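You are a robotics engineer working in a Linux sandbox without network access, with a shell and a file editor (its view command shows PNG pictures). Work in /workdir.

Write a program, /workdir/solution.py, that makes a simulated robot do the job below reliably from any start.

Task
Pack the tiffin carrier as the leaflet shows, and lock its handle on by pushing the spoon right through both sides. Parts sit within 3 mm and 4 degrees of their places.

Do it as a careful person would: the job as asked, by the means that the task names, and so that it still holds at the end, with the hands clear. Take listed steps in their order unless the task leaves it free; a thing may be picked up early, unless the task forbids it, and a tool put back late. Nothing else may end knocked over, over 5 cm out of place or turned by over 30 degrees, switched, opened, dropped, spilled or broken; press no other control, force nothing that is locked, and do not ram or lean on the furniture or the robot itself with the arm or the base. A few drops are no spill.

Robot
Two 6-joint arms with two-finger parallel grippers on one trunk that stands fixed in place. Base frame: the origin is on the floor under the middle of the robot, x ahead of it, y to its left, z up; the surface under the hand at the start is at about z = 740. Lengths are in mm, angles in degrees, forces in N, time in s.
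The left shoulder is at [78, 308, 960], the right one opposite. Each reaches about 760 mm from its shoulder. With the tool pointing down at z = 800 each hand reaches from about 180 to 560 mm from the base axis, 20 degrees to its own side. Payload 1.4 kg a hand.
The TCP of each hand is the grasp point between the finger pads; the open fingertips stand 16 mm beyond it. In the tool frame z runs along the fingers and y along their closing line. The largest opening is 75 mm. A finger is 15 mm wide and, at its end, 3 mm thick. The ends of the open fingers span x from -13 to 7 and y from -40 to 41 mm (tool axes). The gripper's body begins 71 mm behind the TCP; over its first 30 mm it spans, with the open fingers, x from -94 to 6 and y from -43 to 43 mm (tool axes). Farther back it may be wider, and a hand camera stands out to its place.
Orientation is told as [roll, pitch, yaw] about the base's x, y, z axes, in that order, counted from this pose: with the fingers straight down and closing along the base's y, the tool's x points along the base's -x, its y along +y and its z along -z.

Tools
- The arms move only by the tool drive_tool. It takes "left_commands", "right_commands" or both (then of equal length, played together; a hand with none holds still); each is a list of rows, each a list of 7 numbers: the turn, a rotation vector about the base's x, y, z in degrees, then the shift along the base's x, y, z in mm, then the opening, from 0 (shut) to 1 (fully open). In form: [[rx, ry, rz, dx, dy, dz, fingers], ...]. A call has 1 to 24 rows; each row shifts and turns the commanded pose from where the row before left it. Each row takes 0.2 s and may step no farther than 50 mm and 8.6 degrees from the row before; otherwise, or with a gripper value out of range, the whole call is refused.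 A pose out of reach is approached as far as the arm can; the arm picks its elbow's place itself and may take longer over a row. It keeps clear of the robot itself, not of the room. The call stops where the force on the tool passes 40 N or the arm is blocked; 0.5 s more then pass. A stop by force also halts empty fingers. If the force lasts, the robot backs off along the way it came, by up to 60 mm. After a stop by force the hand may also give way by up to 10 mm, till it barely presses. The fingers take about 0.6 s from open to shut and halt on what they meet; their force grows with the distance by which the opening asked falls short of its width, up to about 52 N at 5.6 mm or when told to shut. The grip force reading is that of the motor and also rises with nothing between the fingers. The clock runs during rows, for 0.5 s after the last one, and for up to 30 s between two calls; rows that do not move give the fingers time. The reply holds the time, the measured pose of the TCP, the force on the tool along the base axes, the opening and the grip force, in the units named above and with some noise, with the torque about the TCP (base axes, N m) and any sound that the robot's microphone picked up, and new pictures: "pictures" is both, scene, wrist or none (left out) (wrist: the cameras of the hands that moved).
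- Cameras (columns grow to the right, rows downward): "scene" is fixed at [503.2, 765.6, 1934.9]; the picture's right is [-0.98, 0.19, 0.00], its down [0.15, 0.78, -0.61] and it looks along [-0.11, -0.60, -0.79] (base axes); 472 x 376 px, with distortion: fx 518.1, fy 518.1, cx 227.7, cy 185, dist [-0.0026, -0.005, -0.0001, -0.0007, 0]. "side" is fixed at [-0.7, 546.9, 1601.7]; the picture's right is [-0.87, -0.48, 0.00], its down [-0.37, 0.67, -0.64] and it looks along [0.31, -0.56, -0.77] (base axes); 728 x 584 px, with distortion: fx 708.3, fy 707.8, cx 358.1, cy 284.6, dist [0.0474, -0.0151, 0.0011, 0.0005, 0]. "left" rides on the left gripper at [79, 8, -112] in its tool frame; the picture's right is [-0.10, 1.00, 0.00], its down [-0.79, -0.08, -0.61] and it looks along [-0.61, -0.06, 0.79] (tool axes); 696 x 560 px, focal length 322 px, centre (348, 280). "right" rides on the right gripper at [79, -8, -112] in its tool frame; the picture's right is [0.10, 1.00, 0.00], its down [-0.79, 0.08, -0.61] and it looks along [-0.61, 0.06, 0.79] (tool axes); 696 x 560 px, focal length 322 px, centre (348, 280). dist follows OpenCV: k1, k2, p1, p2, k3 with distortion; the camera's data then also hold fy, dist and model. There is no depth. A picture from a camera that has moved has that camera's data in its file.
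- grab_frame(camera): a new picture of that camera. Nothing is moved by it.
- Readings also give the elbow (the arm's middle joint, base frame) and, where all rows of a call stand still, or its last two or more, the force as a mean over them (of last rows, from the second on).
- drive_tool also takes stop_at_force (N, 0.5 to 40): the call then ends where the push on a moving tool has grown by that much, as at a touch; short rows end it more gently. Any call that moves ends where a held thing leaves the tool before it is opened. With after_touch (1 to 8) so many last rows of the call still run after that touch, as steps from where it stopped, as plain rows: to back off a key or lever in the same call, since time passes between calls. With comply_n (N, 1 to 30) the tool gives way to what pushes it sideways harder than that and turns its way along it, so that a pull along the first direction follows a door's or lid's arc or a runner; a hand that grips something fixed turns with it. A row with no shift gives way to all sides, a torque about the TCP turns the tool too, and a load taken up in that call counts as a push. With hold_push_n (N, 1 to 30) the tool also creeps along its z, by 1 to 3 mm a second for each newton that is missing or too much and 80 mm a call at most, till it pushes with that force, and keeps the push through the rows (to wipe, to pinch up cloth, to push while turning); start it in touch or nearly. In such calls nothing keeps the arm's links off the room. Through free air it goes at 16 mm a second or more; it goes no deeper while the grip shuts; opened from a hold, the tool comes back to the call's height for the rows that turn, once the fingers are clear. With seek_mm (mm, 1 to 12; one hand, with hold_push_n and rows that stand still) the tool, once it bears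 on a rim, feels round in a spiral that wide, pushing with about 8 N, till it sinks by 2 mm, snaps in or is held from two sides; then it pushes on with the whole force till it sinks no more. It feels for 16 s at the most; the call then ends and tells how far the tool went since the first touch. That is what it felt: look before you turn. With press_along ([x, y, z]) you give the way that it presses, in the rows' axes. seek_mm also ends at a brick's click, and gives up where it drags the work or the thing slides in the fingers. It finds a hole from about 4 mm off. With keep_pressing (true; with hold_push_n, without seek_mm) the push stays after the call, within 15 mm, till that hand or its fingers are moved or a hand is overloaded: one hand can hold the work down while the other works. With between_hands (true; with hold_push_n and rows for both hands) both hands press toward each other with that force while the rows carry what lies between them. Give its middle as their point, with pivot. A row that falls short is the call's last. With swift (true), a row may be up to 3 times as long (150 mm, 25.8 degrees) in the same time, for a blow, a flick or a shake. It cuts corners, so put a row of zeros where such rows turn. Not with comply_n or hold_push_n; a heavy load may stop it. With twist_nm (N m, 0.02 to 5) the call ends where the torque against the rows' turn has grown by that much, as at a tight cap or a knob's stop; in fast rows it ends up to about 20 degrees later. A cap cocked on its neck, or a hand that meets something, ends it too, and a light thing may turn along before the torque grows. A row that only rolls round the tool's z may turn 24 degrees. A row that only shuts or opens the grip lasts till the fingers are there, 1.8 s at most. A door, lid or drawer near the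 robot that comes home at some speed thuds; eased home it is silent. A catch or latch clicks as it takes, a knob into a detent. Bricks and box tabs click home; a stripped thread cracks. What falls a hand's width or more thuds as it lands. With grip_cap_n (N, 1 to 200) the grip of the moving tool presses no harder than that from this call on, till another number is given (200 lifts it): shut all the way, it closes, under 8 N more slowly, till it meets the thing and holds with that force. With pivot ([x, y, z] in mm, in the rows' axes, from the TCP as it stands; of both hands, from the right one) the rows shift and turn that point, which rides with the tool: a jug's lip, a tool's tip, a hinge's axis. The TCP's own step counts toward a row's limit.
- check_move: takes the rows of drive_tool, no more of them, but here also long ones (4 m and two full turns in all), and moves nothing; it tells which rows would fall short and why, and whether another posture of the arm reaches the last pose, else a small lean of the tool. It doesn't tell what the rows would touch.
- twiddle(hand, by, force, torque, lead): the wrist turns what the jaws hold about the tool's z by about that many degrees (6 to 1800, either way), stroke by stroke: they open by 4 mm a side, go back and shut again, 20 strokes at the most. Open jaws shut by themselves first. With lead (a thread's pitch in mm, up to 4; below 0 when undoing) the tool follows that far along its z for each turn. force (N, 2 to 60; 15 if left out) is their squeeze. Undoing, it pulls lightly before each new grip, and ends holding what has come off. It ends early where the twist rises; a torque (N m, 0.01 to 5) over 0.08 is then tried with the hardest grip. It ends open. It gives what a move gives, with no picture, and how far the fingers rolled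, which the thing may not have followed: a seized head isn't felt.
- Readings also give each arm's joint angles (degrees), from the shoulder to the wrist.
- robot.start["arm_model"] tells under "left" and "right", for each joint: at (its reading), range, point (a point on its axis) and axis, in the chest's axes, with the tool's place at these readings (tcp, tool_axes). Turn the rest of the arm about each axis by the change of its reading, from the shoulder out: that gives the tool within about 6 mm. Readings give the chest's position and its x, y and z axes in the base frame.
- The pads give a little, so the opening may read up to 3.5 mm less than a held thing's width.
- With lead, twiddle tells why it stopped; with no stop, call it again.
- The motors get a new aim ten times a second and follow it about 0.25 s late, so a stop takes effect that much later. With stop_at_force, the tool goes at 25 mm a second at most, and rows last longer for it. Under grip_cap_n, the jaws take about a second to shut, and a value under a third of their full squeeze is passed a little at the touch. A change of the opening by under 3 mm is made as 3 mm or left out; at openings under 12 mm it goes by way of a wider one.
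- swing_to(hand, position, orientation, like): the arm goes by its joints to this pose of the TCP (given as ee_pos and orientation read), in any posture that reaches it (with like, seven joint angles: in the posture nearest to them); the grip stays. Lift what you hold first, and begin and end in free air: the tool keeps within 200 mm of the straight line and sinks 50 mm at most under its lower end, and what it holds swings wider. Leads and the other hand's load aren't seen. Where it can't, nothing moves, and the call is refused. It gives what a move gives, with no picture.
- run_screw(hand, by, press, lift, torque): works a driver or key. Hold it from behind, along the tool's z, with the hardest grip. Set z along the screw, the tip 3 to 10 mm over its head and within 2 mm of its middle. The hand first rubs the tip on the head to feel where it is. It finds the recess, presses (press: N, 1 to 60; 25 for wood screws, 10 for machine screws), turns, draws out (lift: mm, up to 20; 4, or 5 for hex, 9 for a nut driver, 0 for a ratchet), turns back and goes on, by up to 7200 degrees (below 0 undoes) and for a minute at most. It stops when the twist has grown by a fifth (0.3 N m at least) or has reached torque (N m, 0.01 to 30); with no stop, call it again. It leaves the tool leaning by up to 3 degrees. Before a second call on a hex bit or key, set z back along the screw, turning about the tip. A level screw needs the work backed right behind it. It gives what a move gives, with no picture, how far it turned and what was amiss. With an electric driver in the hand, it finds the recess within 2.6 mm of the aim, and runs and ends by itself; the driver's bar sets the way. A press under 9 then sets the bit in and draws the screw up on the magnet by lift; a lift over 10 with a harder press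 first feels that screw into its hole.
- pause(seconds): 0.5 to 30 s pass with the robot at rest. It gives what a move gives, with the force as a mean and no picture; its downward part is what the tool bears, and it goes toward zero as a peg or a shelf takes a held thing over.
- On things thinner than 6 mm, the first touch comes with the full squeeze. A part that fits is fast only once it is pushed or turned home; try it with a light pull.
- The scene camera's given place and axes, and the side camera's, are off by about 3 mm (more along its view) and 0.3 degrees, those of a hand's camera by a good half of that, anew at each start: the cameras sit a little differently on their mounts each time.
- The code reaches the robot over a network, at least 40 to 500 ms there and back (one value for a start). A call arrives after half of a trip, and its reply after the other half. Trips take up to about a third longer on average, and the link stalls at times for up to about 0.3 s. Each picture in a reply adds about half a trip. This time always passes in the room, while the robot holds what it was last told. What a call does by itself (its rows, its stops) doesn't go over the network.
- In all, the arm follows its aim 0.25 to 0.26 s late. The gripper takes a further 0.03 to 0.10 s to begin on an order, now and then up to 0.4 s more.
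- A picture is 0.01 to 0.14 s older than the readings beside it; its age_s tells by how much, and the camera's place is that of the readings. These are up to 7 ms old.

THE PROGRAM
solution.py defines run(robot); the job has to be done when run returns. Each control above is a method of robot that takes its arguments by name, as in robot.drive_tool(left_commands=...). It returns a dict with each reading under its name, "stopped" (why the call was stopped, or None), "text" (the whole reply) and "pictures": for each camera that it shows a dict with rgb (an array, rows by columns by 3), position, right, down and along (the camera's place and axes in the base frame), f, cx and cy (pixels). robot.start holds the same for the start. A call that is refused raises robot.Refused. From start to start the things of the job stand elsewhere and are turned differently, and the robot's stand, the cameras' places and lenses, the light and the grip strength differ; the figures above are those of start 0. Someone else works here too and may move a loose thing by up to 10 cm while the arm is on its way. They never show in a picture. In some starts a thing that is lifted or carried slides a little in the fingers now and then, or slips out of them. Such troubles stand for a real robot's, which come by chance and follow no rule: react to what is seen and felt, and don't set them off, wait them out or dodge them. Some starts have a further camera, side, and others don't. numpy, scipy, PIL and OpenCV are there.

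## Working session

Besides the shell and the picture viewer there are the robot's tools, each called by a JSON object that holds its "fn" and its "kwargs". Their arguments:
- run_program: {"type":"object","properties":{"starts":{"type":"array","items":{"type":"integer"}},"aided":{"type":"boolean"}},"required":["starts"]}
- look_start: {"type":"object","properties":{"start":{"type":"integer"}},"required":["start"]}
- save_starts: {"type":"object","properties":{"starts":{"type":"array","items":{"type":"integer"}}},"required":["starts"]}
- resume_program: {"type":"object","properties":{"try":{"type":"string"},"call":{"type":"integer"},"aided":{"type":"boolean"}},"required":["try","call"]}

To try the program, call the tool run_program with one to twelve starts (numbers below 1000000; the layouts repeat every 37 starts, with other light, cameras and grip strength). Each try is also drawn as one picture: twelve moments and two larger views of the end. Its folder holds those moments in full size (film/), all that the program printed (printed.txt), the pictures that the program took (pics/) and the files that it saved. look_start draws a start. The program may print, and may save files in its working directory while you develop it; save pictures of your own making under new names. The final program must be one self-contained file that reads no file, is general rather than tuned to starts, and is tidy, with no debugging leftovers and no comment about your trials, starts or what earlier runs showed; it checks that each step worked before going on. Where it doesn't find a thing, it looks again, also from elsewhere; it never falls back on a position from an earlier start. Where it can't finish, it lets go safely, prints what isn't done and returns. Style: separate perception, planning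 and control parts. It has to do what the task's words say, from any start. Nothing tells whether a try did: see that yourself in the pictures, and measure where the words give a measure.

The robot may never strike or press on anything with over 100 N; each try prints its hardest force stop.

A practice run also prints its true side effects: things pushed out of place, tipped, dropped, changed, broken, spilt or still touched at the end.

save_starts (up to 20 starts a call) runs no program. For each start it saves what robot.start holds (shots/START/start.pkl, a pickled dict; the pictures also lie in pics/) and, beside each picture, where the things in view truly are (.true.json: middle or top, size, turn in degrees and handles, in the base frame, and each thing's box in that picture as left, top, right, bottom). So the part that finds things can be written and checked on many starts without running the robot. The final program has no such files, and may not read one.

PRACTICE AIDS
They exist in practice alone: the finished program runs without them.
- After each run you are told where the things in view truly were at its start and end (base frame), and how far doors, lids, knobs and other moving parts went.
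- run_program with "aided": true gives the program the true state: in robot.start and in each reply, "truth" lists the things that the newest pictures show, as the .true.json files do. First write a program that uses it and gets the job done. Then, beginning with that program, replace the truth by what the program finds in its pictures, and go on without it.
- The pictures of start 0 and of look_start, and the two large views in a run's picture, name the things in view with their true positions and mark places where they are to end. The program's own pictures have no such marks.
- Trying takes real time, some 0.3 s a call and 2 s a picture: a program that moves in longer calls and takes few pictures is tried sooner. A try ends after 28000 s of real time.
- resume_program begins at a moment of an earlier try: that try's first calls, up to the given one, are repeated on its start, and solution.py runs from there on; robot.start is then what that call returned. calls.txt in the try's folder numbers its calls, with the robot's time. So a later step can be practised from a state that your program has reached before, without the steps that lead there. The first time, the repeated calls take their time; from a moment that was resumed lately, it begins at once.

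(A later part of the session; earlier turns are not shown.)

```bash
cd /workdir && cat src/60_hand* src/65_moves* 
```

```text
# =============================================================================
# Control: one hand
# =============================================================================

PARKED = {"left": ((270, 330, 985), 0, 5), "right": ((260, -300, 985), 0, 5)}


class Hand:
    """Brings one soft arm to true poses, against the friction in its joints."""

    COMPLIANCE = np.array([0.72, 0.72, 0.72, 5.7, 5.7, 5.7])
    FRICTION = np.array([0.28, 0.4, 0.35, 0.55, 0.5, 0.4])
    USUAL_BIAS = np.array([0, 0.1, 0.15, -0.1, 0, 0])
    BIAS_RANGE = np.array([0.8, 1.0, 1.5, 2.0, 1.2, 0.8])
    FULL_OPENING = 75.0

    def __init__(self, robot, scene, side):
        self.robot, self.scene, self.side, self.arm = robot, scene, side, scene.arms[side]
        self.opening = robot.start[side + "_gripper_width"]
        self.bias = self.USUAL_BIAS

    def sag(self, joints):
        """How far the joints would rest from their commands if they had no friction."""
        arm, torques = self.arm, self.arm.chain.weight_torques
        return self.bias + self.COMPLIANCE * (torques(joints, arm.load, arm.load_at) - torques(joints))

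    def friction(self, joints):
        torques = self.arm.chain.weight_torques(joints, self.arm.load, self.arm.load_at)
        return self.FRICTION + 0.05 * abs(torques)

    def shakes(self, count):
        """Offsets for so many joint commands, which swing just beyond the friction and fade out."""
        sizes = np.r_[np.minimum(0.9 + 0.1 * np.arange(count - 1), 1.8)[::-1], 0]
        return np.outer(sizes * np.resize([1, -1], count)[::-1],
                        self.friction(self.arm.joints) * [1, 1, -1, 1, 1, 1])

    def play(self, commands):
        """Plays a list of joint commands; tells whether they ran to their end."""
        rows, last = [], self.arm.chain.forward(self.arm.command)[0]
        for before, command in zip([self.arm.command, *commands], commands):
            for joints in np.linspace(before, command, 2 + int(abs(command - before).max() / 8))[1:]:
                for tool in between(last, self.arm.chain.forward(joints)[0], 48, 8.4):
                    rows.append([*turn_of(tool @ inverse(last)), *(tool - last)[:3, 3],
                                 min(self.opening / self.FULL_OPENING, 1)])
                    last = tool
        self.arm.command = commands[-1]
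        for part in np.array_split(rows, math.ceil(len(rows) / 24)):
            try:
                reply = self.robot.drive_tool(**{self.side + "_commands": part.tolist()})
            except self.robot.Refused:
                return False
            self.arm.read(reply)
            if "left the tool" in reply["text"]:
                self.arm.load = 0
            if reply["stopped"] or "out of reach" in reply["text"]:
                return False
        return True

    def drive(self, commands):
        """Plays joint commands. After a stop, a rattle shows where the command has got to."""
        if not self.play(commands):
            self.arm.command = self.arm.joints
            self.play(self.arm.joints + self.shakes(11))
            self.arm.command = self.arm.joints - self.sag(self.arm.joints)
            raise Trouble(f"the {self.side} arm stopped short")

    def trace(self, tools):
        """Moves through true poses, each joint's command leading by what its friction takes."""
        path = self.arm.readings_at(np.array(tools))
        ways = np.tanh(np.diff(path, axis=0, prepend=[self.arm.joints]) / 0.03)
        commands = [joints - self.sag(joints) + way * self.friction(joints)
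                    for joints, way in zip(path, ways)]
        self.drive(commands + commands[-1:])

    def follow(self, tools):
        """Moves through true poses, and a little way back if something holds the hand up."""
        way = [self.arm.place, *tools]
        self.trace(tools)
        if self.miss(tools[-1]) > 20:
            self.bias, misses = self.USUAL_BIAS, [self.miss(tool) for tool in way]
            way_back = way[np.argmin(misses)::-1]
            self.trace([tool for tool in way_back if self.miss(tool) < min(misses) + 60])
            raise Trouble(f"something is in the way of the {self.side} hand")

    def slide(self, goal, step=12.0):
        self.follow(between(self.arm.place, goal, step, 3.0))

    def travel(self, goal, opening=None):
        """Moves along a clear route; an opening that is given is set where there is room for it."""
        space = Workspace(self.scene, self.side)
        if opening not in (None, self.opening):
            if not space.frees_fingers(self.arm.place, self.arm.opening, opening):
                roomy = space.frees_fingers(goal, self.arm.opening, opening)
                self.travel(goal if roomy else grasp(*PARKED[self.side]))
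            self.set_fingers(opening)
        balls = [load_balls(thing, inverse(thing.place) @ self.arm.place)
                 for thing in self.scene.things.values() if thing.holder == self.side]
        balls.append(hand_balls(round(self.arm.opening)))
        self.bias = 0.7 * self.bias + 0.3 * self.USUAL_BIAS
        self.follow(Route(space, self.arm.place, goal, np.vstack(balls)).poses())

    def visit(self, tip, heading, tilt):
        """Travels to a place above the table; a thing in the hand stays level."""
        goal = grasp(tip, heading, tilt)
        if self.arm.load:
            across = self.arm.place[:3, 1]
            goal[:3, :3] = (yawed(heading + np.arctan2(*across[:2]) / DEG) @ self.arm.place)[:3, :3]
        self.travel(goal, None if self.arm.load else self.FULL_OPENING)

    def rattle(self, goal):
        """Makes a short, slow move with rattling commands, which free the joints."""
        start, joints = self.arm.readings_at(np.array([self.arm.place, goal]))
        steps = min(int(self.miss(goal)) + 1, 15)
        path = np.r_[np.linspace(start, joints, steps + 1)[1:], [joints] * min(12, 24 - steps)]
        self.drive(path - self.sag(joints) + self.shakes(len(path)))
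        return self.arm.joints + self.scene.belief.mean[self.arm.play] * self.arm.pull - joints

    def miss(self, goal):
        return math.dist(goal[:3, 3], self.arm.place[:3, 3])

    def ease(self, goal, tolerance, miss=None):
        """Brings the tool exactly to its goal, in free air; miss() may tell how far off it is."""
        misses = []
        for gain in (0.6, 0.4, 0.3, 0.25, 0.2, 0.2, 0.15, 0.15):
            self.bias = np.clip(self.bias + gain * np.clip(self.rattle(goal), -1, 1),
                                self.USUAL_BIAS - self.BIAS_RANGE, self.USUAL_BIAS + self.BIAS_RANGE)
            misses.append(miss() if miss else self.miss(goal))
            if misses[-1] < tolerance * 1.15 ** (len(misses) - 1):
                return
            if len(misses) > 3 and min(misses) > tolerance + 3.5:
                self.bias = self.USUAL_BIAS
                raise Trouble(f"something holds the {self.side} hand back")

    def mend(self, goal):
        """Eases the tool to its goal if the last move has left it well off."""
        if self.miss(goal) > 3.5:
            self.ease(goal, 2)

    def set_fingers(self, opening):
        self.opening = opening
        self.drive([self.arm.command] * 2)

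    def picture(self):
        data = self.robot.grab_frame(camera=self.side)["pictures"][self.side]
        return self.scene.picture(self.side, data)

    def look(self, *wanted):
        """Takes a picture; unless hidden, these things have to show where they are thought to be."""
        picture = self.picture()
        merits = self.scene.observe(picture)
        for thing in wanted:
            if isinstance(thing.parent, Thing) and (merits[thing.name] or 1) < 0.55:
                merits.update(self.scene.follow(picture, thing))
            seen = [merits.get(part.name) for part in self.scene.stack(thing)]
            if max(filter(None, seen), default=1) < LIKELY:
                if not thing.holder:
                    thing.lose()
                raise Trouble(f"the {thing.name} is not where it was")
        return merits

    def turn_to(self, thing, outline, direction, angle):
        """Goes where the camera sees this outline of a thing, at that angle from a line."""
        self.travel(plan_view(self.scene, self.side, thing, outline, direction, angle), self.FULL_OPENING)


# =============================================================================
# Control: picking a thing up and putting it in its place
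# =============================================================================


def pick(hand, thing, plan):
    hold = HOLDS[thing.name]

    def tool(distance):
        return backed_off(thing.place @ plan.spin @ plan.grip, distance)

    opening = hold.loose if thing.parent else hold.wide
    hand.travel(tool(55), opening)
    hand.look(thing)
    try:
        hand.slide(tool(22))
        hand.look(thing)
        hand.mend(tool(22))
        hand.slide(tool(0), 8)
        hand.look(thing)
        hand.ease(tool(0), 1 if thing.parent else 1.4)
        hand.set_fingers(0)
        if not hold.fits(hand.arm.opening):
            hand.set_fingers(opening)
            raise Trouble(f"the fingers missed the {thing.name}")
    except Trouble:
        hand.slide(backed_off(hand.arm.place, 35))
        thing.doubt(spread(0, 3, 3, 0))
        raise
    thing.turn(plan.spin)
    hand.scene.gripped(thing, hand.arm, plan.grip)
    hand.arm.load = sum(HOLDS[part.name].mass for part in hand.scene.stack(thing))
    hand.arm.load_at = apply(thing.local, UP * 15)
    if not plan.target.entered_by(thing):
        hand.slide(shifted(hand.arm.place, UP * 26))
        hand.look(thing)


class Placing:
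    """Sets a held thing down on its target. Offsets from the target are in the target's axes."""

    # The point of the thing that is lined up, and how much its misses along each axis count.
    POINT, WEIGHTS = (0, 0, 0), (1, 1, 0.5)

    def __init__(self, hand, other_hand, thing, plan):
        self.hand, self.other_hand, self.watched = hand, other_hand, False
        self.thing, self.target, self.way, self.yaw = thing, plan.target, plan.way, plan.yaw
        self.slant = 0

    def tool(self, offset):
        place = self.target.place(offset) @ pose(turn=(0, self.slant, 0)) @ yawed(self.yaw)
        return place @ inverse(self.thing.local)

    def offset(self):
        return apply(inverse(self.target.place()) @ self.thing.place, self.POINT) - self.POINT

    def look(self, *wanted):
        if self.target.frame:
            self.target.frame.doubt(spread(0, 0.3, 0.3, 0))
        self.thing.doubt((0.1 if self.watched else 0.04) * SLIDE, about=self.hand.arm.place)
        if self.watched:
            self.other_hand.look()
        return self.hand.look(*wanted)

    def watch(self):
        """Has the other hand's camera watch the top of the frame from the side, if it can."""
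        frame = self.target.frame
        with contextlib.suppress(Trouble):
            self.other_hand.turn_to(frame, FRAME.outline[FRAME.outline[:, 2] > 180], frame.place[:3, 1], 0)
            self.watched = True

    def slide(self, offset):
        self.hand.slide(self.tool(offset), 6)
        self.look()

    def creep(self, offset):
        self.hand.rattle(self.tool(offset))
        return self.look()

    def line_up(self, offset, tolerance=0.8, rounds=3):
        def miss():
            return np.linalg.norm((self.offset() - offset) * self.WEIGHTS)

        for _ in range(rounds):
            if miss() > tolerance + 0.3:
                self.hand.ease(self.tool(offset), tolerance, miss)
                self.look()

    def run(self):
        if not self.target.entered_by(self.thing):
            self.bring_near()
        elif not self.thing.shape.symmetry:
            self.yaw = yaw_of(inverse(self.target.place()) @ self.thing.place)
        self.bring_home()
        self.let_go()

    def bring_near(self):
        self.hand.travel(self.tool(self.way[0]))
        self.look(*([self.thing, self.target.frame] if self.target.frame else []))
        self.hand.ease(self.tool(self.way[0]), 2.5)
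        for offset in self.way[1:]:
            self.slide(offset)

    def bring_home(self):
        self.slide(UP * 9)
        self.creep(UP * 0)

    def let_go(self):
        self.thing.attach(self.target.frame)
        self.hand.set_fingers(HOLDS[self.thing.name].loose)
        self.hand.arm.load = 0
        self.hand.slide(backed_off(self.hand.arm.place, 45), 7)
        self.thing.doubt(spread(2, 2, 1, 1.5))
        if self.target.frame:
            self.target.frame.doubt(spread(0, 1, 1, 0))
        self.hand.look()


class Nesting(Placing):
    """Centres a round part over the one below, and again just short of resting on it."""

    def bring_home(self):
        self.slide(UP * 9)
        self.line_up(UP * 7, 1.1, 2)
        self.line_up(UP * 1)


class SlippingOn(Placing):
    """Hooks one of the handle's sleeves over its upright, draws it close, and lowers the other."""

    WEIGHTS = (1, 1, 0.7)
    CLEAR = FRAME_HEIGHT - HANDLE_SEAT

    def bring_home(self):
        self.watch()
        self.look()
        self.enter()
        self.slide(UP * 8)
        self.creep(UP * 0)

    def enter(self):
        for draw in (1.5, 2.5, 0.5):
            if self.offset()[2] < self.CLEAR:
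                self.slide((*self.offset()[:2], self.CLEAR + 9))
            self.slant = 3.5
            self.slide((2, 0, self.CLEAR + 9))
            self.line_up((2, 0, self.CLEAR + 7))
            self.hand.rattle(self.tool((2, 0, self.CLEAR)))
            self.creep((-draw, 0, self.CLEAR - 0.5))
            self.slant = 0
            self.creep((-draw, 0, self.CLEAR - 10))
            if self.offset()[2] < self.CLEAR - 7:
                return
        raise Trouble("the handle does not go over the uprights")


class Threading(Placing):
    """Pushes the spoon through the slots of both sides, lining its tip up before each."""

    POINT, WEIGHTS = (-91, 0, 5.2), (0.4, 1, 0.8)
    # The offsets at which the tip comes to each side, and how high it goes to clear the slots.
    SIDES, RISE = (136, 22), 2.3

    def bring_home(self):
        self.watch()
        self.look()
        for side in self.SIDES:
            if self.offset()[0] > side - 10:
                for distance in np.arange(side + 7, self.offset()[0] - 10, 19)[::-1]:
                    if not self.push((distance, 0, self.RISE)):
                        raise Trouble("the spoon sticks in the slot")
                self.enter(side)
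        for _ in range(3):
            self.creep(UP * 0.5)
            if abs(self.offset()[0]) < 0.8:
                break

    def push(self, offset):
        """Creeps on; tells whether the spoon got there and left the carrier standing as it was."""
        stand = self.target.place()[:2, 3]
        merits = self.creep(offset)
        return (self.offset()[0] < offset[0] + 4 and (merits["handle"] or 1) > 0.4
                and math.dist(stand, self.target.place()[:2, 3]) < 3)

    def enter(self, side):
        for aside, rise in ((0, 0), (0, -1.5), (0, 1.5), (1, 0), (-1, 0)):
            self.line_up((side + 3, aside, self.RISE + rise))
            before = self.hand.arm.place
            if self.push((side - 13, aside, self.RISE + rise)):
                return
            self.hand.rattle(before)
            self.look(self.target.frame)
        raise Trouble("the spoon does not go into the slot")
```

```bash
cd /workdir && cat src/70_job* src/30_estimate*
```

```text
# =============================================================================
# Control: the job
# =============================================================================

LOOKOUTS = {"right": [((250, -290, 984), 0, 3), ((403, -290, 984), -5, 12), ((332, -127, 984), 55, 15)],
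            "left": [((256, 120, 984), -5, 5), ((404, 150, 984), 0, 15), ((342, 66, 984), -60, 15)]}
ATTEMPTS = 10
PACKINGS = {"handle": SlippingOn, "spoon": Threading}
OTHER = {"left": "right", "right": "left"}


class Job:
    def __init__(self, robot):
        self.scene = Scene(robot.start)
        self.things, self.frame = self.scene.things, self.scene.things["frame"]
        self.hands = {side: Hand(robot, self.scene, side) for side in self.scene.arms}
        self.targets = packing_targets(self.things)
        self.to_do = list(self.targets)

    def hand(self, side):
        """That hand, with the other one parked out of its way."""
        other = self.hands[OTHER[side]]
        if math.dist(other.arm.place[:3, 3], PARKED[other.side][0]) > 60:
            other.visit(*PARKED[other.side])
        return self.hands[side]

    def survey(self):
        scene, pictures = self.scene, []
        self.hands["left"].slide(grasp(*PARKED["left"]), 35)
        for side, lookouts in LOOKOUTS.items():
            hand = self.hands[side]
            for lookout in lookouts:
                hand.follow(between(hand.arm.place, grasp(*lookout), 30, 6))
                pictures.append(hand.picture())
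                scene.take_bearings(pictures[-1])
            hand.follow(between(hand.arm.place, grasp(*PARKED[side]), 30, 6))
        scene.measure_table(pictures)
        for thing in self.things.values():
            if not thing.found:
                scene.search(pictures, thing)

    def find(self, things):
        """Looks for these missing things from the lookouts, the nearer hand's first."""
        pictures, last = [], things[0].place[:3, 3]
        for side in sorted(LOOKOUTS, key=lambda side: math.dist(PARKED[side][0], last)):
            for lookout in LOOKOUTS[side]:
                if any(thing.missing for thing in things):
                    with contextlib.suppress(Trouble):
                        self.hand(side).visit(*lookout)
                        pictures.append(self.hands[side].picture())
                        self.scene.take_bearings(pictures[-1])
            for thing in things:
                if thing.missing and pictures:
                    self.scene.search(pictures, thing, anyhow=True)

    def inspect(self, thing):
        """Takes a close look at a thing with the nearer hand, from a new direction."""
        hand = min(self.hands.values(), key=lambda hand: math.dist(hand.arm.place[:3, 3], thing.place[:3, 3]))
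        hand.turn_to(thing, thing.shape.outline, (thing.place - hand.arm.camera.place)[:3, 3], 35)
        thing.doubt(spread(1, 1, 1, 0.5))
        hand.look(thing)

    def sits(self, thing, tolerance):
        """Looks whether a thing that has been packed lies level and at its place."""
        self.inspect(thing)
        target, large = self.targets[thing.name], thing.shape.radius > 50
        error = inverse(target.place()) @ thing.place
        if abs(error[2, 3]) > 3 or tilt_of(error) > (1.6 if large else 3.5):
            return False
        self.scene.settled(thing, target.offset[2])
        if large:
            return math.dist(self.frame.place[:2, 3], thing.place[:2, 3]) < min(tolerance + 0.6, 2.6)
        return math.dist(target.place()[:2, 3], thing.place[:2, 3]) < tolerance

    def check_grip(self, thing):
        """Draws a held thing back out of the frame, or notes that it has left the fingers."""
        hand, target = self.hands[thing.holder], self.targets.get(thing.name)
        entered = target and target.entered_by(thing)
        if HOLDS[thing.name].fits(hand.arm.opening):
            if entered:
                hand.slide(shifted(hand.arm.place, target.way_out(thing)), 3)
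            return
        hand.arm.load = 0
        if entered:
            thing.attach(self.frame)
            thing.local[2, 3] = target.offset[2]
            thing.doubt(spread(3, 3, 3, 2))
        else:
            self.scene.dropped(thing)

    def take_stock(self, thing):
        """Makes sure where the thing and the frame are, and finds whatever has gone missing."""
        if thing.holder:
            self.check_grip(thing)
        missing = [other for other in map(self.things.get, HOLDS) if other.missing]
        if missing:
            self.find(missing)
        for needed in (self.frame, thing):
            if needed.missing:
                raise Trouble(f"the {needed.name} is nowhere to be seen")

    def carry(self, thing, target):
        """Brings a thing to its target, or a stage nearer."""
        if not thing.holder:
            plan = plan_carry(self.scene, thing, target)
            pick(self.hand(plan.side), thing, plan)
        self.put(thing, plan_carry(self.scene, thing, target))

    def put(self, thing, plan):
        kind = PACKINGS.get(thing.name, Nesting) if plan.target.frame else Placing
        kind(self.hand(plan.side), self.hands[OTHER[plan.side]], thing, plan).run()
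        if not plan.target.frame and thing.shape is not SPOON and tilt_of(thing.place) < 5:
            self.scene.settled(thing)

    def set_aside(self, thing):
        self.put(thing, plan_aside(self.scene, thing))

    def arrange(self):
        """Stands the frame where the right hand can do the last steps, making room if need be."""
        move = None
        for _ in range(ATTEMPTS):
            with retrying():
                self.take_stock(move[0] if move else self.frame)
                if not (move and move[0].holder):
                    move = plan_stand(self.scene)
                if not move:
                    return
                self.carry(*move)

    def pack(self, thing):
        """Puts a thing in its place. If that fails twice with one grip, it is gripped anew."""
        retries = 0
        for tolerance in np.linspace(1.5, 2.6, ATTEMPTS):
            with retrying():
                self.take_stock(thing)
                if thing.parent is self.frame and self.sits(thing, tolerance):
                    return
                retries = retries + 1 if thing.holder else 0
                if retries > 1:
                    self.set_aside(thing)
                self.carry(thing, self.targets[thing.name])
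        raise Trouble(f"the {thing.name} would not go into its place")

    def work(self):
        self.survey()
        for name in self.targets:
            if len(self.scene.stack()) < 3:
                self.arrange()
            self.pack(self.things[name])
            self.to_do.remove(name)

    def clear_away(self):
        """Sets down whatever is still held, and takes both hands out of the way."""
        for thing in 3 * list(self.things.values()):
            with contextlib.suppress(Trouble):
                if thing.holder:
                    self.check_grip(thing)
                if thing.holder:
                    self.set_aside(thing)
        for hand in self.hands.values():
            with contextlib.suppress(Trouble):
                hand.visit(*PARKED[hand.side])


@contextlib.contextmanager
def retrying():
    try:
        yield
    except Trouble as trouble:
        print(f"Trying again: {trouble}.")


def run(robot):
    job = Job(robot)
    try:
        job.work()
        print("The carrier is packed and its handle is locked on.")
    except Trouble as trouble:
        print(f"Stopped: {trouble}. Not done: {', '.join(job.to_do)}.")
    job.clear_away()

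# =============================================================================
# Perception: the estimate of where the arms and the things are
# =============================================================================


class Belief:
    """A Kalman filter's state: the arms' errors and small corrections to all poses."""

    def __init__(self):
        self.mean, self.covariance, self.bodies = np.zeros(0), np.zeros((0, 0)), []

    def add(self, mean, deviations):
        start = len(self.mean)
        self.mean = np.r_[self.mean, mean]
        self.covariance = block_diag(self.covariance, np.diag(np.square(deviations)))
        return slice(start, len(self.mean))

    def fade(self, part, kept, deviations):
        """Keeps that share of what is known of some entries, and adds new doubt."""
        self.mean[part] *= kept
        self.covariance[part] *= kept
        self.covariance[:, part] *= kept
        self.covariance[part, part] += np.diag(np.square(deviations))

    def update(self, measure, common_noise=0.0, rounds=3):
        """Takes in a measurement of a pose.

        measure() gives, for the present mean, the misses, their weights, their slopes
        by a twist of the pose, and that twist's slopes by the state. The common noise is
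        the covariance of a false twist that all the misses share.
        """
        before = self.mean
        for _ in range(rounds):
            misses, weights, slopes, jacobian = measure()
            information = slopes.T @ (weights[:, None] * slopes)
            shared = self.covariance @ jacobian.T
            gain = shared @ np.linalg.inv(np.eye(6) + information @ (jacobian @ shared + common_noise))
            misses = misses + slopes @ jacobian @ (self.mean - before)
            self.mean = before + gain @ slopes.T @ (weights * misses)
        covariance = self.covariance - gain @ information @ shared.T
        self.covariance = (covariance + covariance.T) / 2
        for body in self.bodies:
            body.local = body.local @ twisted(self.mean[body.part])
            self.mean[body.part] = 0

    def saved(self):
        return self.mean.copy(), self.covariance.copy(), [body.local for body in self.bodies]

    def restore(self, saved):
        self.mean, self.covariance = saved[0].copy(), saved[1].copy()
        for body, local in zip(self.bodies, saved[2]):
            body.local = local


class Body:
    """Something with an estimated pose, on its own or riding on a parent."""

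    def __init__(self, belief, local, deviations, parent=None):
        self.belief, self.local, self.parent = belief, local, parent
        self.part = belief.add(np.zeros(6), deviations)
        belief.bodies.append(self)

    def locate(self):
        """The pose, and the slopes of its twist (base axes) by the state."""
        place, jacobian = self.parent_located()
        place = place @ self.local @ twisted(self.belief.mean[self.part])
        jacobian[:, self.part] = adjoint(place)
        return place, jacobian

    def parent_located(self):
        if self.parent:
            return self.parent.locate()
        return np.eye(4), np.zeros((6, len(self.belief.mean)))

    @property
    def place(self):
        return self.locate()[0]

    def seen_from(self, other):
        """The pose in the other's axes, and the slopes of its own twist by the state."""
        (place, jacobian), (base, base_jacobian) = self.locate(), other.locate()
        return inverse(base) @ place, adjoint(inverse(place)) @ (jacobian - base_jacobian)

    def attach(self, parent):
        """Changes the parent and keeps the pose, with all that is known of it."""
        belief, (place, jacobian) = self.belief, self.locate()
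        self.parent = parent
        base, base_jacobian = self.parent_located()
        self.local = inverse(base) @ place
        change = np.eye(len(belief.mean))
        change[self.part] = adjoint(inverse(place)) @ (jacobian - base_jacobian)
        belief.covariance = change @ belief.covariance @ change.T

    def doubt(self, deviations, about=None):
        """Allows for a motion of this size, in its own axes or in those of a given pose."""
        motion = adjoint(np.eye(4) if about is None else inverse(self.place) @ about) * deviations
        self.belief.covariance[self.part, self.part] += motion @ motion.T

    def turn(self, turn):
        """Turns its own axes, with all that is known of it."""
        self.local = self.local @ turn
        change, covariance = adjoint(inverse(turn)), self.belief.covariance
        covariance[self.part] = change @ covariance[self.part]
        covariance[:, self.part] = covariance[:, self.part] @ change.T

    def restart(self, local, deviations, parent=None):
        self.parent, self.local = parent, local
        self.belief.fade(self.part, 0, deviations)


class Thing(Body):
    """A thing of the job. It is missing while it does not show where it was last found."""

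    def __init__(self, belief, name):
        super().__init__(belief, np.eye(4), np.zeros(6))
        self.name, self.shape, self.found, self.missing = name, SHAPES[name], False, True

    def lose(self):
        self.attach(None)
        self.missing = True

    @property
    def holder(self):
        """The side whose hand holds it or what it stands in, if any."""
        return self.parent.side if isinstance(self.parent, Arm) else self.parent and self.parent.holder


class Arm:
    """Where a hand truly is: its joints have offsets, bend under load and have play."""

    WANDER = np.array([0.10, 0.10, 0.12, 0.15, 0.12, 0.12])

    def __init__(self, belief, side, start):
        self.belief, self.side = belief, side
        self.chain = Chain(start["arm_model"][side], np.array(start["chest position"]))
        self.offset = belief.add(np.zeros(6), [1.6, 1.2, 1.5, 3.5, 2.5, 4.0])
        self.flex = belief.add([0, 0.05, 0.3, 0.3, 0.1, 0.1], [0, 0.08, 0.15, 0.25, 0.25, 0.3])
        self.play = belief.add([-0.15, -0.04, -0.06, -0.06, -0.05, -0.06], [0.06] * 6)
        self.wander = belief.add(np.zeros(6), self.WANDER)
        self.shoulder = Body(belief, pose(self.chain.points[0]), spread(0.3, 0.1, 10, 10))
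        self.load, self.load_at = 0.0, np.zeros(3)
        self.joints = self.command = self.chain.solve(read_pose(start, side)[None])[0][0]
        self.read(start)
        self.mount = inverse(read_pose(start, side)) @ camera_pose(start["pictures"][side])
        self.camera = Body(belief, self.mount, spread(0.2, 0.2, 1.5, 2.0), self)

    def read(self, reply):
        self.opening = reply[self.side + "_gripper_width"]
        self.stands_at(read_pose(reply, self.side))

    def stands_at(self, reading):
        """Takes in the tool's pose as the motors tell it."""
        before, self.joints = self.joints, self.chain.solve(reading[None])[0][0]
        self.torques = self.chain.weight_torques(self.joints, self.load, self.load_at)
        self.pull = np.tanh((self.command - self.joints) / 0.15)
        travel = np.linalg.norm(self.joints - before)
        kept = np.exp(-travel / 40 - min(travel, 0.5) / 5)
        self.belief.fade(self.wander, kept, self.WANDER * np.sqrt(1 - kept ** 2))

    def joint_errors(self, torques, pull=0.0):
        mean = self.belief.mean
        return (mean[self.offset] + mean[self.flex] * torques + mean[self.play] * pull
                + mean[self.wander])

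    @property
    def base(self):
        return self.shoulder.place @ pose(-self.chain.points[0])

    def true_joints(self, tools):
        return self.chain.solve(inverse(self.base) @ tools, self.joint_errors(self.torques))

    def readings_at(self, tools):
        """What the joints read when the tool truly is at these poses."""
        return np.array([
            joints - self.joint_errors(self.chain.weight_torques(
                joints - self.joint_errors(self.torques), self.load, self.load_at))
            for joints in self.true_joints(tools)[0]])

    def locate(self):
        base, jacobian = self.shoulder.locate()
        base = base @ pose(-self.chain.points[0])
        tool, points, axes = self.chain.forward(
            self.joints + self.joint_errors(self.torques, self.pull))
        twists = adjoint(base) @ np.c_[axes, np.cross(points, axes)].T * DEG
        jacobian[:, self.offset] = jacobian[:, self.wander] = twists
        jacobian[:, self.flex] = twists * self.torques
        jacobian[:, self.play] = twists * self.pull
        return base @ tool, jacobian

    @property
    def place(self):
        return self.locate()[0]


def read_pose(reply, side):
    turn = Rotation.from_euler("xyz", reply[side + "_orientation"], degrees=True)
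    return pose(reply[side + "_ee_pos"], turn.as_rotvec() / DEG) @ FINGERS_DOWN


def camera_pose(data):
    axes = np.array([data["right"], data["down"], data["along"]]).T
    return pose(data["position"], turn_of(axes))
```

```bash
cd /workdir && cat src/40_vision*
```

```text
# =============================================================================
# Perception: finding things in the hand cameras' pictures
# =============================================================================


# Bounds on log(red / green), log(blue / green) and log(green), counted from the table's colour.
COLOURS = {"table": ((-0.45, -0.1, -1.2), (0.13, 0.3, 0.6)),
           "yellow": ((0.3, -2.0, -1.2), (0.85, -0.55, 0.9)),
           "green": ((-0.25, -0.9, -1.4), (0.28, -0.11, 0.25)),
           "red": ((0.62, -0.55, -1.8), (2.0, 0.3, 0.1)),
           "wood": ((0.38, -0.52, -1.0), (0.7, -0.17, 0.4)),
           "steel": ((0.14, -0.13, -0.5), (0.4, 0.2, 2.0)),
           "black": ((0.08, -0.2, -3.0), (0.5, 0.25, -0.3))}
LANDMARKS = ["rice tin", "spinach tin", "bean tin", "lid", "pickle cup"]
LIKELY, SURE = 0.3, 0.6
LEVEL = 0.02
# How far a thing may shift in the fingers unnoticed, as a twist of the tool.
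SLIDE = np.array([2 * DEG, 6 * DEG, 3 * DEG, 3, 0.2, 3])
# Under these merits, a held thing is also sought sunk by so many mm or swung by so many degrees.
MISHAPS = [(0.75, 0, 0), (0.6, 8, 0), (0.55, 16, 0)] + [(0.3, 0, turn) for turn in (-18, 18, -36, 36)]
KEPT_PICTURES = 7
GRID_STEP = 3
TABLE_GRID = np.moveaxis(np.mgrid[120:900:GRID_STEP, -660:460:GRID_STEP, 0:1], 0, -1)[:, :, 0]
TABLE_GRID = TABLE_GRID + UP * TABLE_TOP


def sample(image, pixels):
    pixels = pixels.astype(np.float32)
    return cv2.remap(image, pixels[..., 0], pixels[..., 1], cv2.INTER_LINEAR,
                     borderMode=cv2.BORDER_REPLICATE)


class Picture:
    """One picture of a hand camera, with a mask of where its own gripper is not."""

    def __init__(self, arm, data, screens):
        self.arm, self.camera, self.screens = arm, arm.camera, screens
        self.rgb = np.asarray(data["rgb"])
        self.focal, self.centre = data["f"], np.array([data["cx"], data["cy"]]) - 0.5
        self.tones = cv2.GaussianBlur(np.sqrt(self.rgb.astype(np.float32) / 255), (0, 0), 0.7)
        free = np.ones(self.rgb.shape[:2], np.uint8)
        for solid in finger_solids(round(arm.opening)) + HAND_SOLIDS[:1]:
            pixels = self.project(apply(inverse(self.camera.local), solid.corners))
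            cv2.fillConvexPoly(free, cv2.convexHull(pixels.astype(np.int32)), 0)
        free[[0, -1]] = free[:, [0, -1]] = 0
        self.free = cv2.erode(free, np.ones((11, 11), np.uint8))

    def project(self, points):
        """The pixels of points that are given in the camera's axes."""
        return points[..., :2] / np.maximum(points[..., 2:], 1.0) * self.focal + self.centre

    def values(self, image, points):
        """What an image holds where these points (base frame) show."""
        pixels = self.project(apply(inverse(self.camera.place), points))
        pixels = np.rint(pixels.clip(0, np.array(self.free.shape[::-1]) - 1)).astype(int)
        return image[pixels[..., 1], pixels[..., 0]]

    def shows(self, points):
        return self.values(self.free, points) > 0

    def colours(self):
        """A mask for each colour; the table's own colour makes up for the light."""
        red, green, blue = cv2.split(np.log(cv2.GaussianBlur(self.rgb, (0, 0), 1.0) + np.float32(8)))
        shades = cv2.merge([red - green, blue - green, green])
        seen = self.values(shades, TABLE_GRID[::5, ::5])[self.shows(TABLE_GRID[::5, ::5])]
        table = np.array([-0.26, -0.04, 4.7])
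        for width in (0.14, 0.08):
            like = seen[abs(seen - table)[:, :2].max(axis=1) < width]
            table = np.median(like, axis=0) if len(like) > 30 else table
        masks = {name: cv2.inRange(shades, table + low, table + high) > 0
                 for name, (low, high) in COLOURS.items()}
        return {**masks, **{"no " + name: ~mask for name, mask in masks.items()}}

    def outline_pixels(self, place, samples):
        """The pixels and normals of outline samples, for a place in the camera's axes."""
        pixels = self.project(apply(place, samples[:, :3]))
        ahead = self.project(apply(place, samples[:, :3] + samples[:, 3:6])) - pixels
        return pixels, unit(ahead[:, ::-1] * [1, -1])

    def outline_strength(self, place, samples):
        """How strong the edges are close to an outline at that place (base frame)."""
        pixels, normals = self.outline_pixels(inverse(self.camera.place) @ place, samples)
        strengths = self.edge_strengths(pixels, normals, np.arange(-2.0, 3), samples[:, 6])
        shown = self.shows(apply(place, samples[:, :3]))
        return np.mean((np.minimum(strengths.max(axis=1), 0.1) - 0.03) * shown)

    def pixel_slopes(self, place, points, normals):
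        """How far a twist of a thing at that place moves its points along these normals."""
        seen = apply(place, points)
        depth = seen[:, 2:]
        along = np.c_[normals, -(normals * seen[:, :2] / depth).sum(axis=1)] * self.focal / depth
        along = along @ place[:3, :3]
        return np.c_[np.cross(points, along), along]

    def edge_strengths(self, pixels, normals, offsets, ridges):
        """How well a step in colour, or a bright ridge, shows across each outline sample."""
        normals = normals[:, None]
        places = pixels[:, None] + offsets[:, None] * normals
        along = normals[..., ::-1] * [1.2, -1.2]

        def tones(shift):
            return sum(sample(self.tones, places + shift * normals + k * along)
                       for k in (-1, 0, 1)) / 3

        steps = np.linalg.norm(tones(0.8) - tones(-0.8), axis=-1)
        if not ridges.any():
            return steps
        width = (ridges / 2 + 1.2)[:, None, None]
        middle, inside, outside = (tones(shift).min(axis=-1) for shift in (0, width, -width))
        crests = middle - (inside + outside) / 2 - 0.2 * abs(inside - outside)
        return np.where(ridges[:, None] > 0, 1.5 * np.maximum(crests, 0), steps)


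class OutlineMatch:
    """The outline of a thing, laid on the edges of a picture near where it is expected."""

    STEP = 0.25
    EDGE = 0.05

    def __init__(self, picture, thing, samples, random):
        self.picture, self.thing, self.points = picture, thing, samples[:, :3]
        place, jacobian = thing.seen_from(picture.camera)
        pixels, self.normals = picture.outline_pixels(place, samples)
        self.scales = picture.focal / apply(place, self.points)[:, 2]
        values, vectors = np.linalg.eigh(jacobian @ thing.belief.covariance @ jacobian.T)
        modes = (picture.pixel_slopes(place, self.points, self.normals)
                 @ (vectors * np.sqrt(np.maximum(values, 0))))
        self.doubt = np.linalg.norm(modes, axis=1).max()
        reach = min(3 * self.doubt + 3, 45)
        offsets = np.arange(-reach, reach, self.STEP)
        strengths = picture.edge_strengths(pixels, self.normals, offsets,
                                           samples[:, 6] * self.scales)
        shifts = self.search(modes, offsets, strengths, random)
        found, self.trust = self.nearest_edges(shifts, offsets, strengths)
        self.targets = pixels + found[:, None] * self.normals
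        # Glints shift the edges, so an outline's size and form tell little of its distance and tilt.
        middle = self.points.mean(axis=0)
        size = np.linalg.norm(self.points.std(axis=0))
        ray = np.r_[0, 0, 0, middle - inverse(place)[:3, 3]] / size
        twists = np.c_[ray, adjoint(pose(middle)) * np.repeat([0.5 / size, 0.15], 3)]
        self.common_noise = twists @ twists.T

    def search(self, modes, offsets, strengths, random):
        """The shifts of the samples under the likeliest motion, found from coarse to fine."""
        merits = (strengths ** 2 / (strengths ** 2 + 2 * self.EDGE ** 2)).astype(np.float32)
        merits *= strengths >= cv2.dilate(strengths, np.ones((1, 7)))
        rows = np.arange(len(modes))
        mean, scatter = np.zeros(6), 1.3 * np.eye(6)
        for blur in np.geomspace(max(self.doubt / 3, 0.8), 0.6, 4 + int(min(self.doubt, 6))):
            smooth = cv2.GaussianBlur(merits, (0, 1), blur / self.STEP) * 2.5 * blur / self.STEP
            tries = mean + random.standard_normal((500, 6)) @ scatter
            columns = np.rint((tries @ modes.T - offsets[0]) / self.STEP).astype(int)
            scores = (np.minimum(smooth, 1)[rows, columns.clip(0, len(offsets) - 1)].mean(axis=1)
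                      - 0.006 * (tries ** 2).sum(axis=1))
            best = tries[np.argsort(scores)[-25:]]
            mean = best[-12:].mean(axis=0)
            scatter = np.linalg.cholesky(1.3 * np.cov(best.T) + 1e-6 * np.eye(6)).T
        return modes @ mean

    def nearest_edges(self, shifts, offsets, strengths):
        peaks = strengths * (strengths >= cv2.dilate(strengths, np.ones((1, 7))))
        trust = peaks ** 2 / (peaks ** 2 + self.EDGE ** 2)
        nearness = np.exp(-0.5 * ((offsets - shifts[:, None]) / 1.3) ** 2)
        columns = (trust * nearness).argmax(axis=1)
        return offsets[columns], trust[np.arange(len(columns)), columns]

    def measure(self):
        place, jacobian = self.thing.seen_from(self.picture.camera)
        misses = ((self.targets - self.picture.project(apply(place, self.points))) * self.normals).sum(1)
        noise = np.hypot(0.4, 0.25 * self.scales)
        # Neighbouring samples share their errors, so many count for little more than a few.
        weights = self.trust / (noise ** 2 + misses ** 2) / (1 + self.trust.sum() / 40)
        return misses, weights, self.picture.pixel_slopes(place, self.points, self.normals), jacobian

    def support(self):
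        """The share of the outline that lies on edges, apart from the noise that all of it shares."""
        misses, weights, slopes, _ = self.measure()
        pull = self.common_noise @ slopes.T * weights
        misses -= slopes @ np.linalg.solve(np.eye(6) + pull @ slopes, pull @ misses)
        return np.mean(self.trust * np.exp(-0.5 * (misses / np.hypot(0.6, 0.4 * self.scales)) ** 2))


def colour_map(pictures, colour, height):
    """Over the table's grid, the share of the pictures that show a colour at that height."""
    plane, hits, views = TABLE_GRID + UP * height, 0.1, 0.3
    for picture in pictures:
        seen = picture.values(picture.free * (1 + picture.colours[colour]), plane)
        hits, views = hits + (seen == 2), views + (seen > 0)
    return (hits / views).astype(np.float32)


def likely_places(pictures, lie, rise, allowed, count):
    """The poses at which the colours of a thing match best, if it lies like this, that much higher."""
    patches, yaws = lie.patches, range(0, lie.turns or 1, 4)
    middle = apply(lie.place, patches[0][1][:, :3]).mean(axis=0)
    lie = shifted(lie.place, (-middle[0], -middle[1], rise))
    scores = np.tile(allowed.astype(np.float32), (len(yaws), 1, 1))
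    _, rows, columns = scores.shape
    for colour, points in patches:
        points = apply(lie, points[:, :3])
        heights = np.rint(points[:, 2])
        hits = {height: np.pad(colour_map(pictures, colour, height), 80) for height in set(heights)}
        for score, yaw in zip(scores, yaws):
            steps = np.rint(apply(yawed(yaw), points) / GRID_STEP).astype(int) + 80
            score *= sum(hits[height][i:i + rows, j:j + columns]
                         for (i, j, _), height in zip(steps, heights)) / len(steps)
    scores = gaussian_filter(scores, 0.8, mode=("wrap", "nearest", "nearest"), truncate=2)
    places, best = [], scores.max()
    while len(places) < count and scores.max() > max(0.3 ** len(patches), best / 2):
        turn, i, j = np.unravel_index(scores.argmax(), scores.shape)
        places.append(pose(TABLE_GRID[i, j], UP * yaws[turn]) @ lie)
        scores[:, max(i - 13, 0):i + 14, max(j - 13, 0):j + 14] = 0
    return places


class Scene:
    """What is known of the arms, the table and the things, and how pictures add to it."""

    def __init__(self, start):
        self.belief, self.random = Belief(), np.random.default_rng(0)
        self.arms = {side: Arm(self.belief, side, start) for side in ("left", "right")}
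        self.things = {name: Thing(self.belief, name) for name in SHAPES}
        # Of the frame's two like ends, the one towards the right shoulder counts as +x.
        self.things["frame"].local = yawed(-120)
        self.viewpoints = itertools.cycle(
            [Body(self.belief, np.eye(4), np.zeros(6)) for _ in range(KEPT_PICTURES)])
        self.table = np.array([TABLE_GRID[0, 0, :2], TABLE_GRID[-1, -1, :2]])

    def saved(self):
        return self.belief.saved(), [(thing.found, thing.missing) for thing in self.things.values()]

    def restore(self, saved):
        self.belief.restore(saved[0])
        for thing, flags in zip(self.things.values(), saved[1]):
            thing.found, thing.missing = flags

    def stack(self, base=None):
        """A thing, by default the frame, and all that has been packed into it, from the bottom up."""
        base = base or self.things["frame"]
        return [base] + sorted((thing for thing in self.things.values() if thing.parent is base),
                               key=lambda part: part.local[2, 3])

    def top_of(self, thing):
        """The highest large part that has been packed into a thing, or else the thing itself."""
        return [thing, *(part for part in self.stack(thing) if part.shape.radius > 25)][-1]

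    def gripped(self, thing, arm, grip):
        """Notes that the fingers have shut on a thing, and so have centred it between them."""
        point = thing.shape.patches[0][1].mean(axis=0) if thing.shape.symmetry == 0 else grip[:3, 3]

        def measure():
            place, jacobian = thing.seen_from(arm)
            miss = apply(inverse(grip), point) - apply(place, point)
            slopes = np.r_[np.cross(point, place[1, :3]), place[1, :3]]
            return miss[1:2], np.array([0.4 ** -2]), slopes[None], jacobian

        thing.attach(arm)
        thing.doubt([1.2 * DEG, 1.2 * DEG, 2 * DEG, 1, 3, 0.3],
                    about=pose(arm.place[:3, 3], UP * yaw_of(arm.place)))
        self.belief.update(measure)

    @staticmethod
    def dropped(thing):
        """Notes that a thing has left the fingers; till it is found, it counts as standing below."""
        thing.restart(pose((*thing.place[:2, 3], TABLE_TOP), UP * yaw_of(thing.place)),
                      spread(LEVEL, 15, 10, 0.2))
        thing.missing = True

    def settled(self, thing, height=0.0):
        """Notes that a thing stands level, at that height over the table."""
        def measure():
            place, jacobian = thing.locate()
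            misses = np.array([-place[2, 1], place[2, 0], TABLE_TOP + height - place[2, 3]])
            return (misses, spread(LEVEL, 0, 0, 0.2)[[0, 1, 5]] ** -2, np.eye(6)[[0, 1, 5]],
                    adjoint(inverse(place)) @ jacobian)

        self.belief.update(measure)

    def picture(self, side, data):
        self.arms[side].stands_at(camera_pose(data) @ inverse(self.arms[side].mount))
        screens = [(arm.place, finger_solids(round(arm.opening)) + HAND_SOLIDS + CAMERA_SOLIDS, 3)
                   for arm in self.arms.values() if arm.side != side]
        return Picture(self.arms[side], data, screens)

    def keep(self, picture):
        """Leaves the picture's viewpoint in the filter, for use after the arm has moved on."""
        viewpoint = next(self.viewpoints)
        viewpoint.restart(np.eye(4), np.zeros(6), picture.camera)
        viewpoint.attach(None)
        picture.camera = viewpoint

    def visible(self, picture, points, owner):
        """Which of these points (base frame) of a thing the picture shows."""
        shown = picture.shows(points)
        shown[shown] = self.unhidden(picture.camera.place[:3, 3], points[shown], owner, picture.screens)
        return shown

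    def unhidden(self, eye, points, owner, screens=()):
        """Which of these points of a thing no thing or further screen hides from the eye."""
        shown = np.ones(len(points), bool)
        things = [(thing.place, thing.shape.solids, -0.5 if thing is owner else 0.5)
                  for thing in self.things.values() if thing.found or thing is owner]
        for place, solids, margin in [*things, *screens]:
            to_local = inverse(place)
            local_eye, local = apply(to_local, eye), apply(to_local, points)
            for solid in solids:
                if shown.any():
                    shown[shown] = ~solid.hides(local_eye, local[shown], margin)
        return shown

    def shown_outline(self, picture, parts):
        """The outline samples of these parts that a picture shows, in the axes of the first."""
        outlines = [moved(part.shape.outline, part.place) for part in parts]
        return moved(np.vstack([outline[self.visible(picture, outline[:, :3], part)]
                                for outline, part in zip(outlines, parts)]), inverse(parts[0].place))

    def fit(self, picture, thing, *riders):
        """Corrects the estimate by a thing's outline; gives its support, or None if unseen.

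        With its riders' outlines too, the fit is a rough one that leaves doubt for those to come.
        """
        for attempt in range(3):
            samples = self.shown_outline(picture, [thing, *riders])
            if len(samples) < 18:
                return None
            before = self.belief.covariance
            match = OutlineMatch(picture, thing, samples, self.random)
            self.belief.update(match.measure, match.common_noise)
            done = match.doubt < 3 or attempt == 2
            if riders or not done:
                self.belief.covariance += (before - self.belief.covariance) * min(2.5 / match.doubt, 1) ** 2
            if done:
                return match.support()

    def colour_match(self, picture, thing):
        """How well a thing's main colour shows where it is thought to be; None if it is hidden."""
        colour, points = thing.shape.patches[0]
        points = apply(thing.place, points)
        shown = self.visible(picture, points, thing)
        return picture.values(picture.colours[colour], points[shown]).mean() if shown.mean() > 0.3 else None

    def lacks_colour(self, picture, thing):
        share = self.colour_match(picture, thing)
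        return share is not None and share < 0.2

    def track(self, picture, thing, *riders):
        """Looks for a thing where it is thought to be; gives the match's merit, if it shows."""
        start = self.belief.saved()
        merit = self.fit(picture, thing, *riders)
        if merit is not None and not (thing.parent or riders):
            colours = self.colour_match(picture, thing)
            merit *= 0.9 if colours is None else min(1, 0.7 + 0.6 * colours)
        if (merit or 0) < LIKELY:
            self.belief.restore(start)
        return merit

    def suppose_moved(self, thing, sink, swing):
        if thing.holder:
            tool = self.arms[thing.holder].place
            thing.local = pose(UP * 8 - sink * tool[2, :3], (0, swing, 0)) @ pose(UP * -8) @ thing.local
            thing.doubt(SLIDE, about=tool)
        else:
            thing.doubt(spread(0, 5, 6, 0), about=pose(thing.place[:3, 3]))

    def follow(self, picture, thing):
        """Tracks a thing and what is in it; it may have been pushed, or moved in the fingers."""
        start, parts = self.belief.saved(), self.stack(thing)
        merit = self.track(picture, *parts)
        for poor, sink, swing in MISHAPS if thing.holder else MISHAPS[:1]:
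            if merit is not None and merit < poor:
                best, count = self.belief.saved(), len(self.shown_outline(picture, parts))
                self.belief.restore(start)
                self.suppose_moved(thing, sink, swing)
                if_moved = self.track(picture, *parts) or 0
                if if_moved > max(merit, LIKELY) + 1.3 / math.sqrt(count + 1):
                    merit = if_moved
                else:
                    self.belief.restore(best)
        return {part.name: self.track(picture, part) if parts[1:] else merit for part in parts}

    def observe(self, picture):
        """Tracks all known things: the round ones first, and of them the nearest."""
        eye, merits = picture.camera.place[:3, 3], {}
        known = [thing for thing in self.things.values()
                 if thing.found and not isinstance(thing.parent, Thing)]
        for thing in sorted(known, key=lambda thing: (self.top_of(thing).shape.symmetry,
                                                      math.dist(thing.place[:3, 3], eye))):
            merits.update(self.follow(picture, thing))
            top = self.top_of(thing)
            merit = max(merits[part.name] or 0 for part in (thing, top))
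            if merit >= SURE or thing.holder:
                thing.missing = False
            elif 0 < merit < LIKELY and self.lacks_colour(picture, top):
                thing.missing = True
        return merits

    def sight(self, picture, thing, place):
        """Corrects the estimate so that the thing shows about where that place does now."""
        key = np.tile(thing.shape.patches[0][1].mean(axis=0), (2, 1))
        target = picture.project(apply(inverse(picture.camera.place) @ place, key[0]))

        def measure():
            seen, jacobian = thing.seen_from(picture.camera)
            noise = np.hypot(2, 3 * picture.focal / seen[2, 3])
            return (target - picture.project(apply(seen, key[0])), np.full(2, noise ** -2),
                    picture.pixel_slopes(seen, key, np.eye(2)), jacobian)

        self.belief.update(measure)

    def chances(self, thing):
        """Over the table's grid, how likely a thing is to be there, and to stand there on its own."""
        spots = TABLE_GRID[..., :2]
        chances = ((spots > self.table[0] - 10) & (spots < self.table[1] + 10)).all(axis=-1) * 1.0
        if thing.found:
            chances /= 1 + (np.linalg.norm(spots - thing.place[:2, 3], axis=-1) / 250) ** 2
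        free = chances.copy()
        for other in self.things.values():
            if not (other.missing or other is thing or other.parent):
                free *= (np.linalg.norm(spots - other.place[:2, 3], axis=-1)
                         > other.shape.radius + thing.shape.radius - 15)
        return chances, free

    def guesses(self, pictures, thing, anyhow):
        """Likely poses of a thing's top part, each with how far it may be tilted and raised."""
        top, (anywhere, free) = self.top_of(thing), self.chances(thing)
        usual, rise = top.shape.lie, (top.place - thing.place)[2, 3]
        guesses = [(place, LEVEL) for place in likely_places(pictures, usual, rise, free, 4)]
        if anyhow and thing.shape is not FRAME:
            fallen = FALLEN_LIES.get(thing.shape, [])
            guesses += [(place, 2.5) for lie in fallen
                        for place in likely_places(pictures, lie, 0, free, 3)]
            guesses += [(place @ pose(turn=lean), 7) for lie in [usual, *fallen[:1]]
                        for rise in (12, 35) for place in likely_places(pictures, lie, rise, anywhere, 2)
                        for lean in ring(14, 0, count=5)[:, :3]]
        return guesses

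    def search(self, pictures, thing, anyhow=False):
        """Looks for a thing all over the table; gives the weight of evidence found.

        With anyhow, it may also have fallen over or have come to rest on something else.
        """
        start, best, evidence = self.belief.saved(), None, 0.15
        top, last = self.top_of(thing), thing.place
        rise = top.place[2, 3] - last[2, 3]
        for place, sway in self.guesses(pictures, thing, anyhow):
            points = apply(place, top.shape.patches[0][1])
            views = sorted(pictures, reverse=True, key=lambda picture: (
                picture.shows(points).mean() ** 2 / math.dist(picture.camera.place[:3, 3], points[0])))
            if thing.missing:
                thing.restart(shifted(place, -rise * UP), np.zeros(6))
                thing.doubt(spread(sway, 3, 60, sway + 0.2), about=pose(thing.place[:3, 3]))
            self.sight(views[0], top, place)
            if thing.shape is FRAME:
                self.fit(views[0], top)
                self.turn_uprights(views, thing, yaw_of(last))
            merits = [self.track(picture, part) for picture in views for part in {top: 0, thing: 0}]
            total = sum(merit - LIKELY - sway / 80 for merit in merits if merit is not None)
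            if total > evidence:
                best, evidence = self.belief.saved(), total
            self.belief.restore(start)
        if not best:
            return 0
        self.belief.restore(best)
        thing.found, thing.missing = True, False
        return evidence

    @staticmethod
    def turn_uprights(pictures, frame, last_yaw):
        """Turns the frame about its round base till its uprights lie on edges."""
        places = [pose(frame.place[:3, 3], UP * (last_yaw + turn)) for turn in range(-90, 90, 2)]
        frame.restart(max(places, key=lambda place: sum(
            picture.outline_strength(place, mirrored(UPRIGHT, 0)) for picture in pictures)),
            spread(LEVEL, 3, 3, 0.2))

    def take_bearings(self, picture):
        """Tracks all things in a wide view; if few of them match, the arm's errors are found anew."""
        start = self.saved()
        merits = np.array([merit for merit in self.observe(picture).values() if merit is not None])
        if (merits > 0.45).sum() <= len(merits) / 2:
            self.restore(start)
            self.calibrate(picture)
            self.observe(picture)
        for name in LANDMARKS:
            if not self.things[name].found:
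                self.search([picture], self.things[name])
        self.keep(picture)

    def calibrate(self, picture):
        """Finds the bulk of an arm's errors from the plainest things on the table."""
        start, trials = self.saved(), [(0, self.saved())]
        doubts = self.belief.covariance.copy()
        things = [thing for thing in map(self.things.get, LANDMARKS) if not thing.parent]
        for first in range(len(things)):
            evidence = sum(self.search([picture], thing) for thing in things[first:] + things[:first])
            trials.append((evidence, self.saved()))
            self.restore(start)
        self.restore(max(trials, key=lambda trial: trial[0])[1])
        self.belief.covariance += 0.03 * doubts
        for thing in things:
            thing.doubt(spread(0, 0, 1.5, 0))

    def measure_table(self, pictures):
        """Finds the table's bounds; walls stand at its far and right edges."""
        seen = cv2.morphologyEx(np.uint8(colour_map(pictures, "table", 0) > 0.5),
                                cv2.MORPH_OPEN, np.ones((7, 7)))
        _, _, boxes, _ = cv2.connectedComponentsWithStats(seen)
        j, i, columns, rows, _ = max(boxes[1:], key=lambda box: box[4])
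        self.table = np.array([TABLE_GRID[i, j, :2], TABLE_GRID[i + rows - 1, j + columns - 1, :2]])
```

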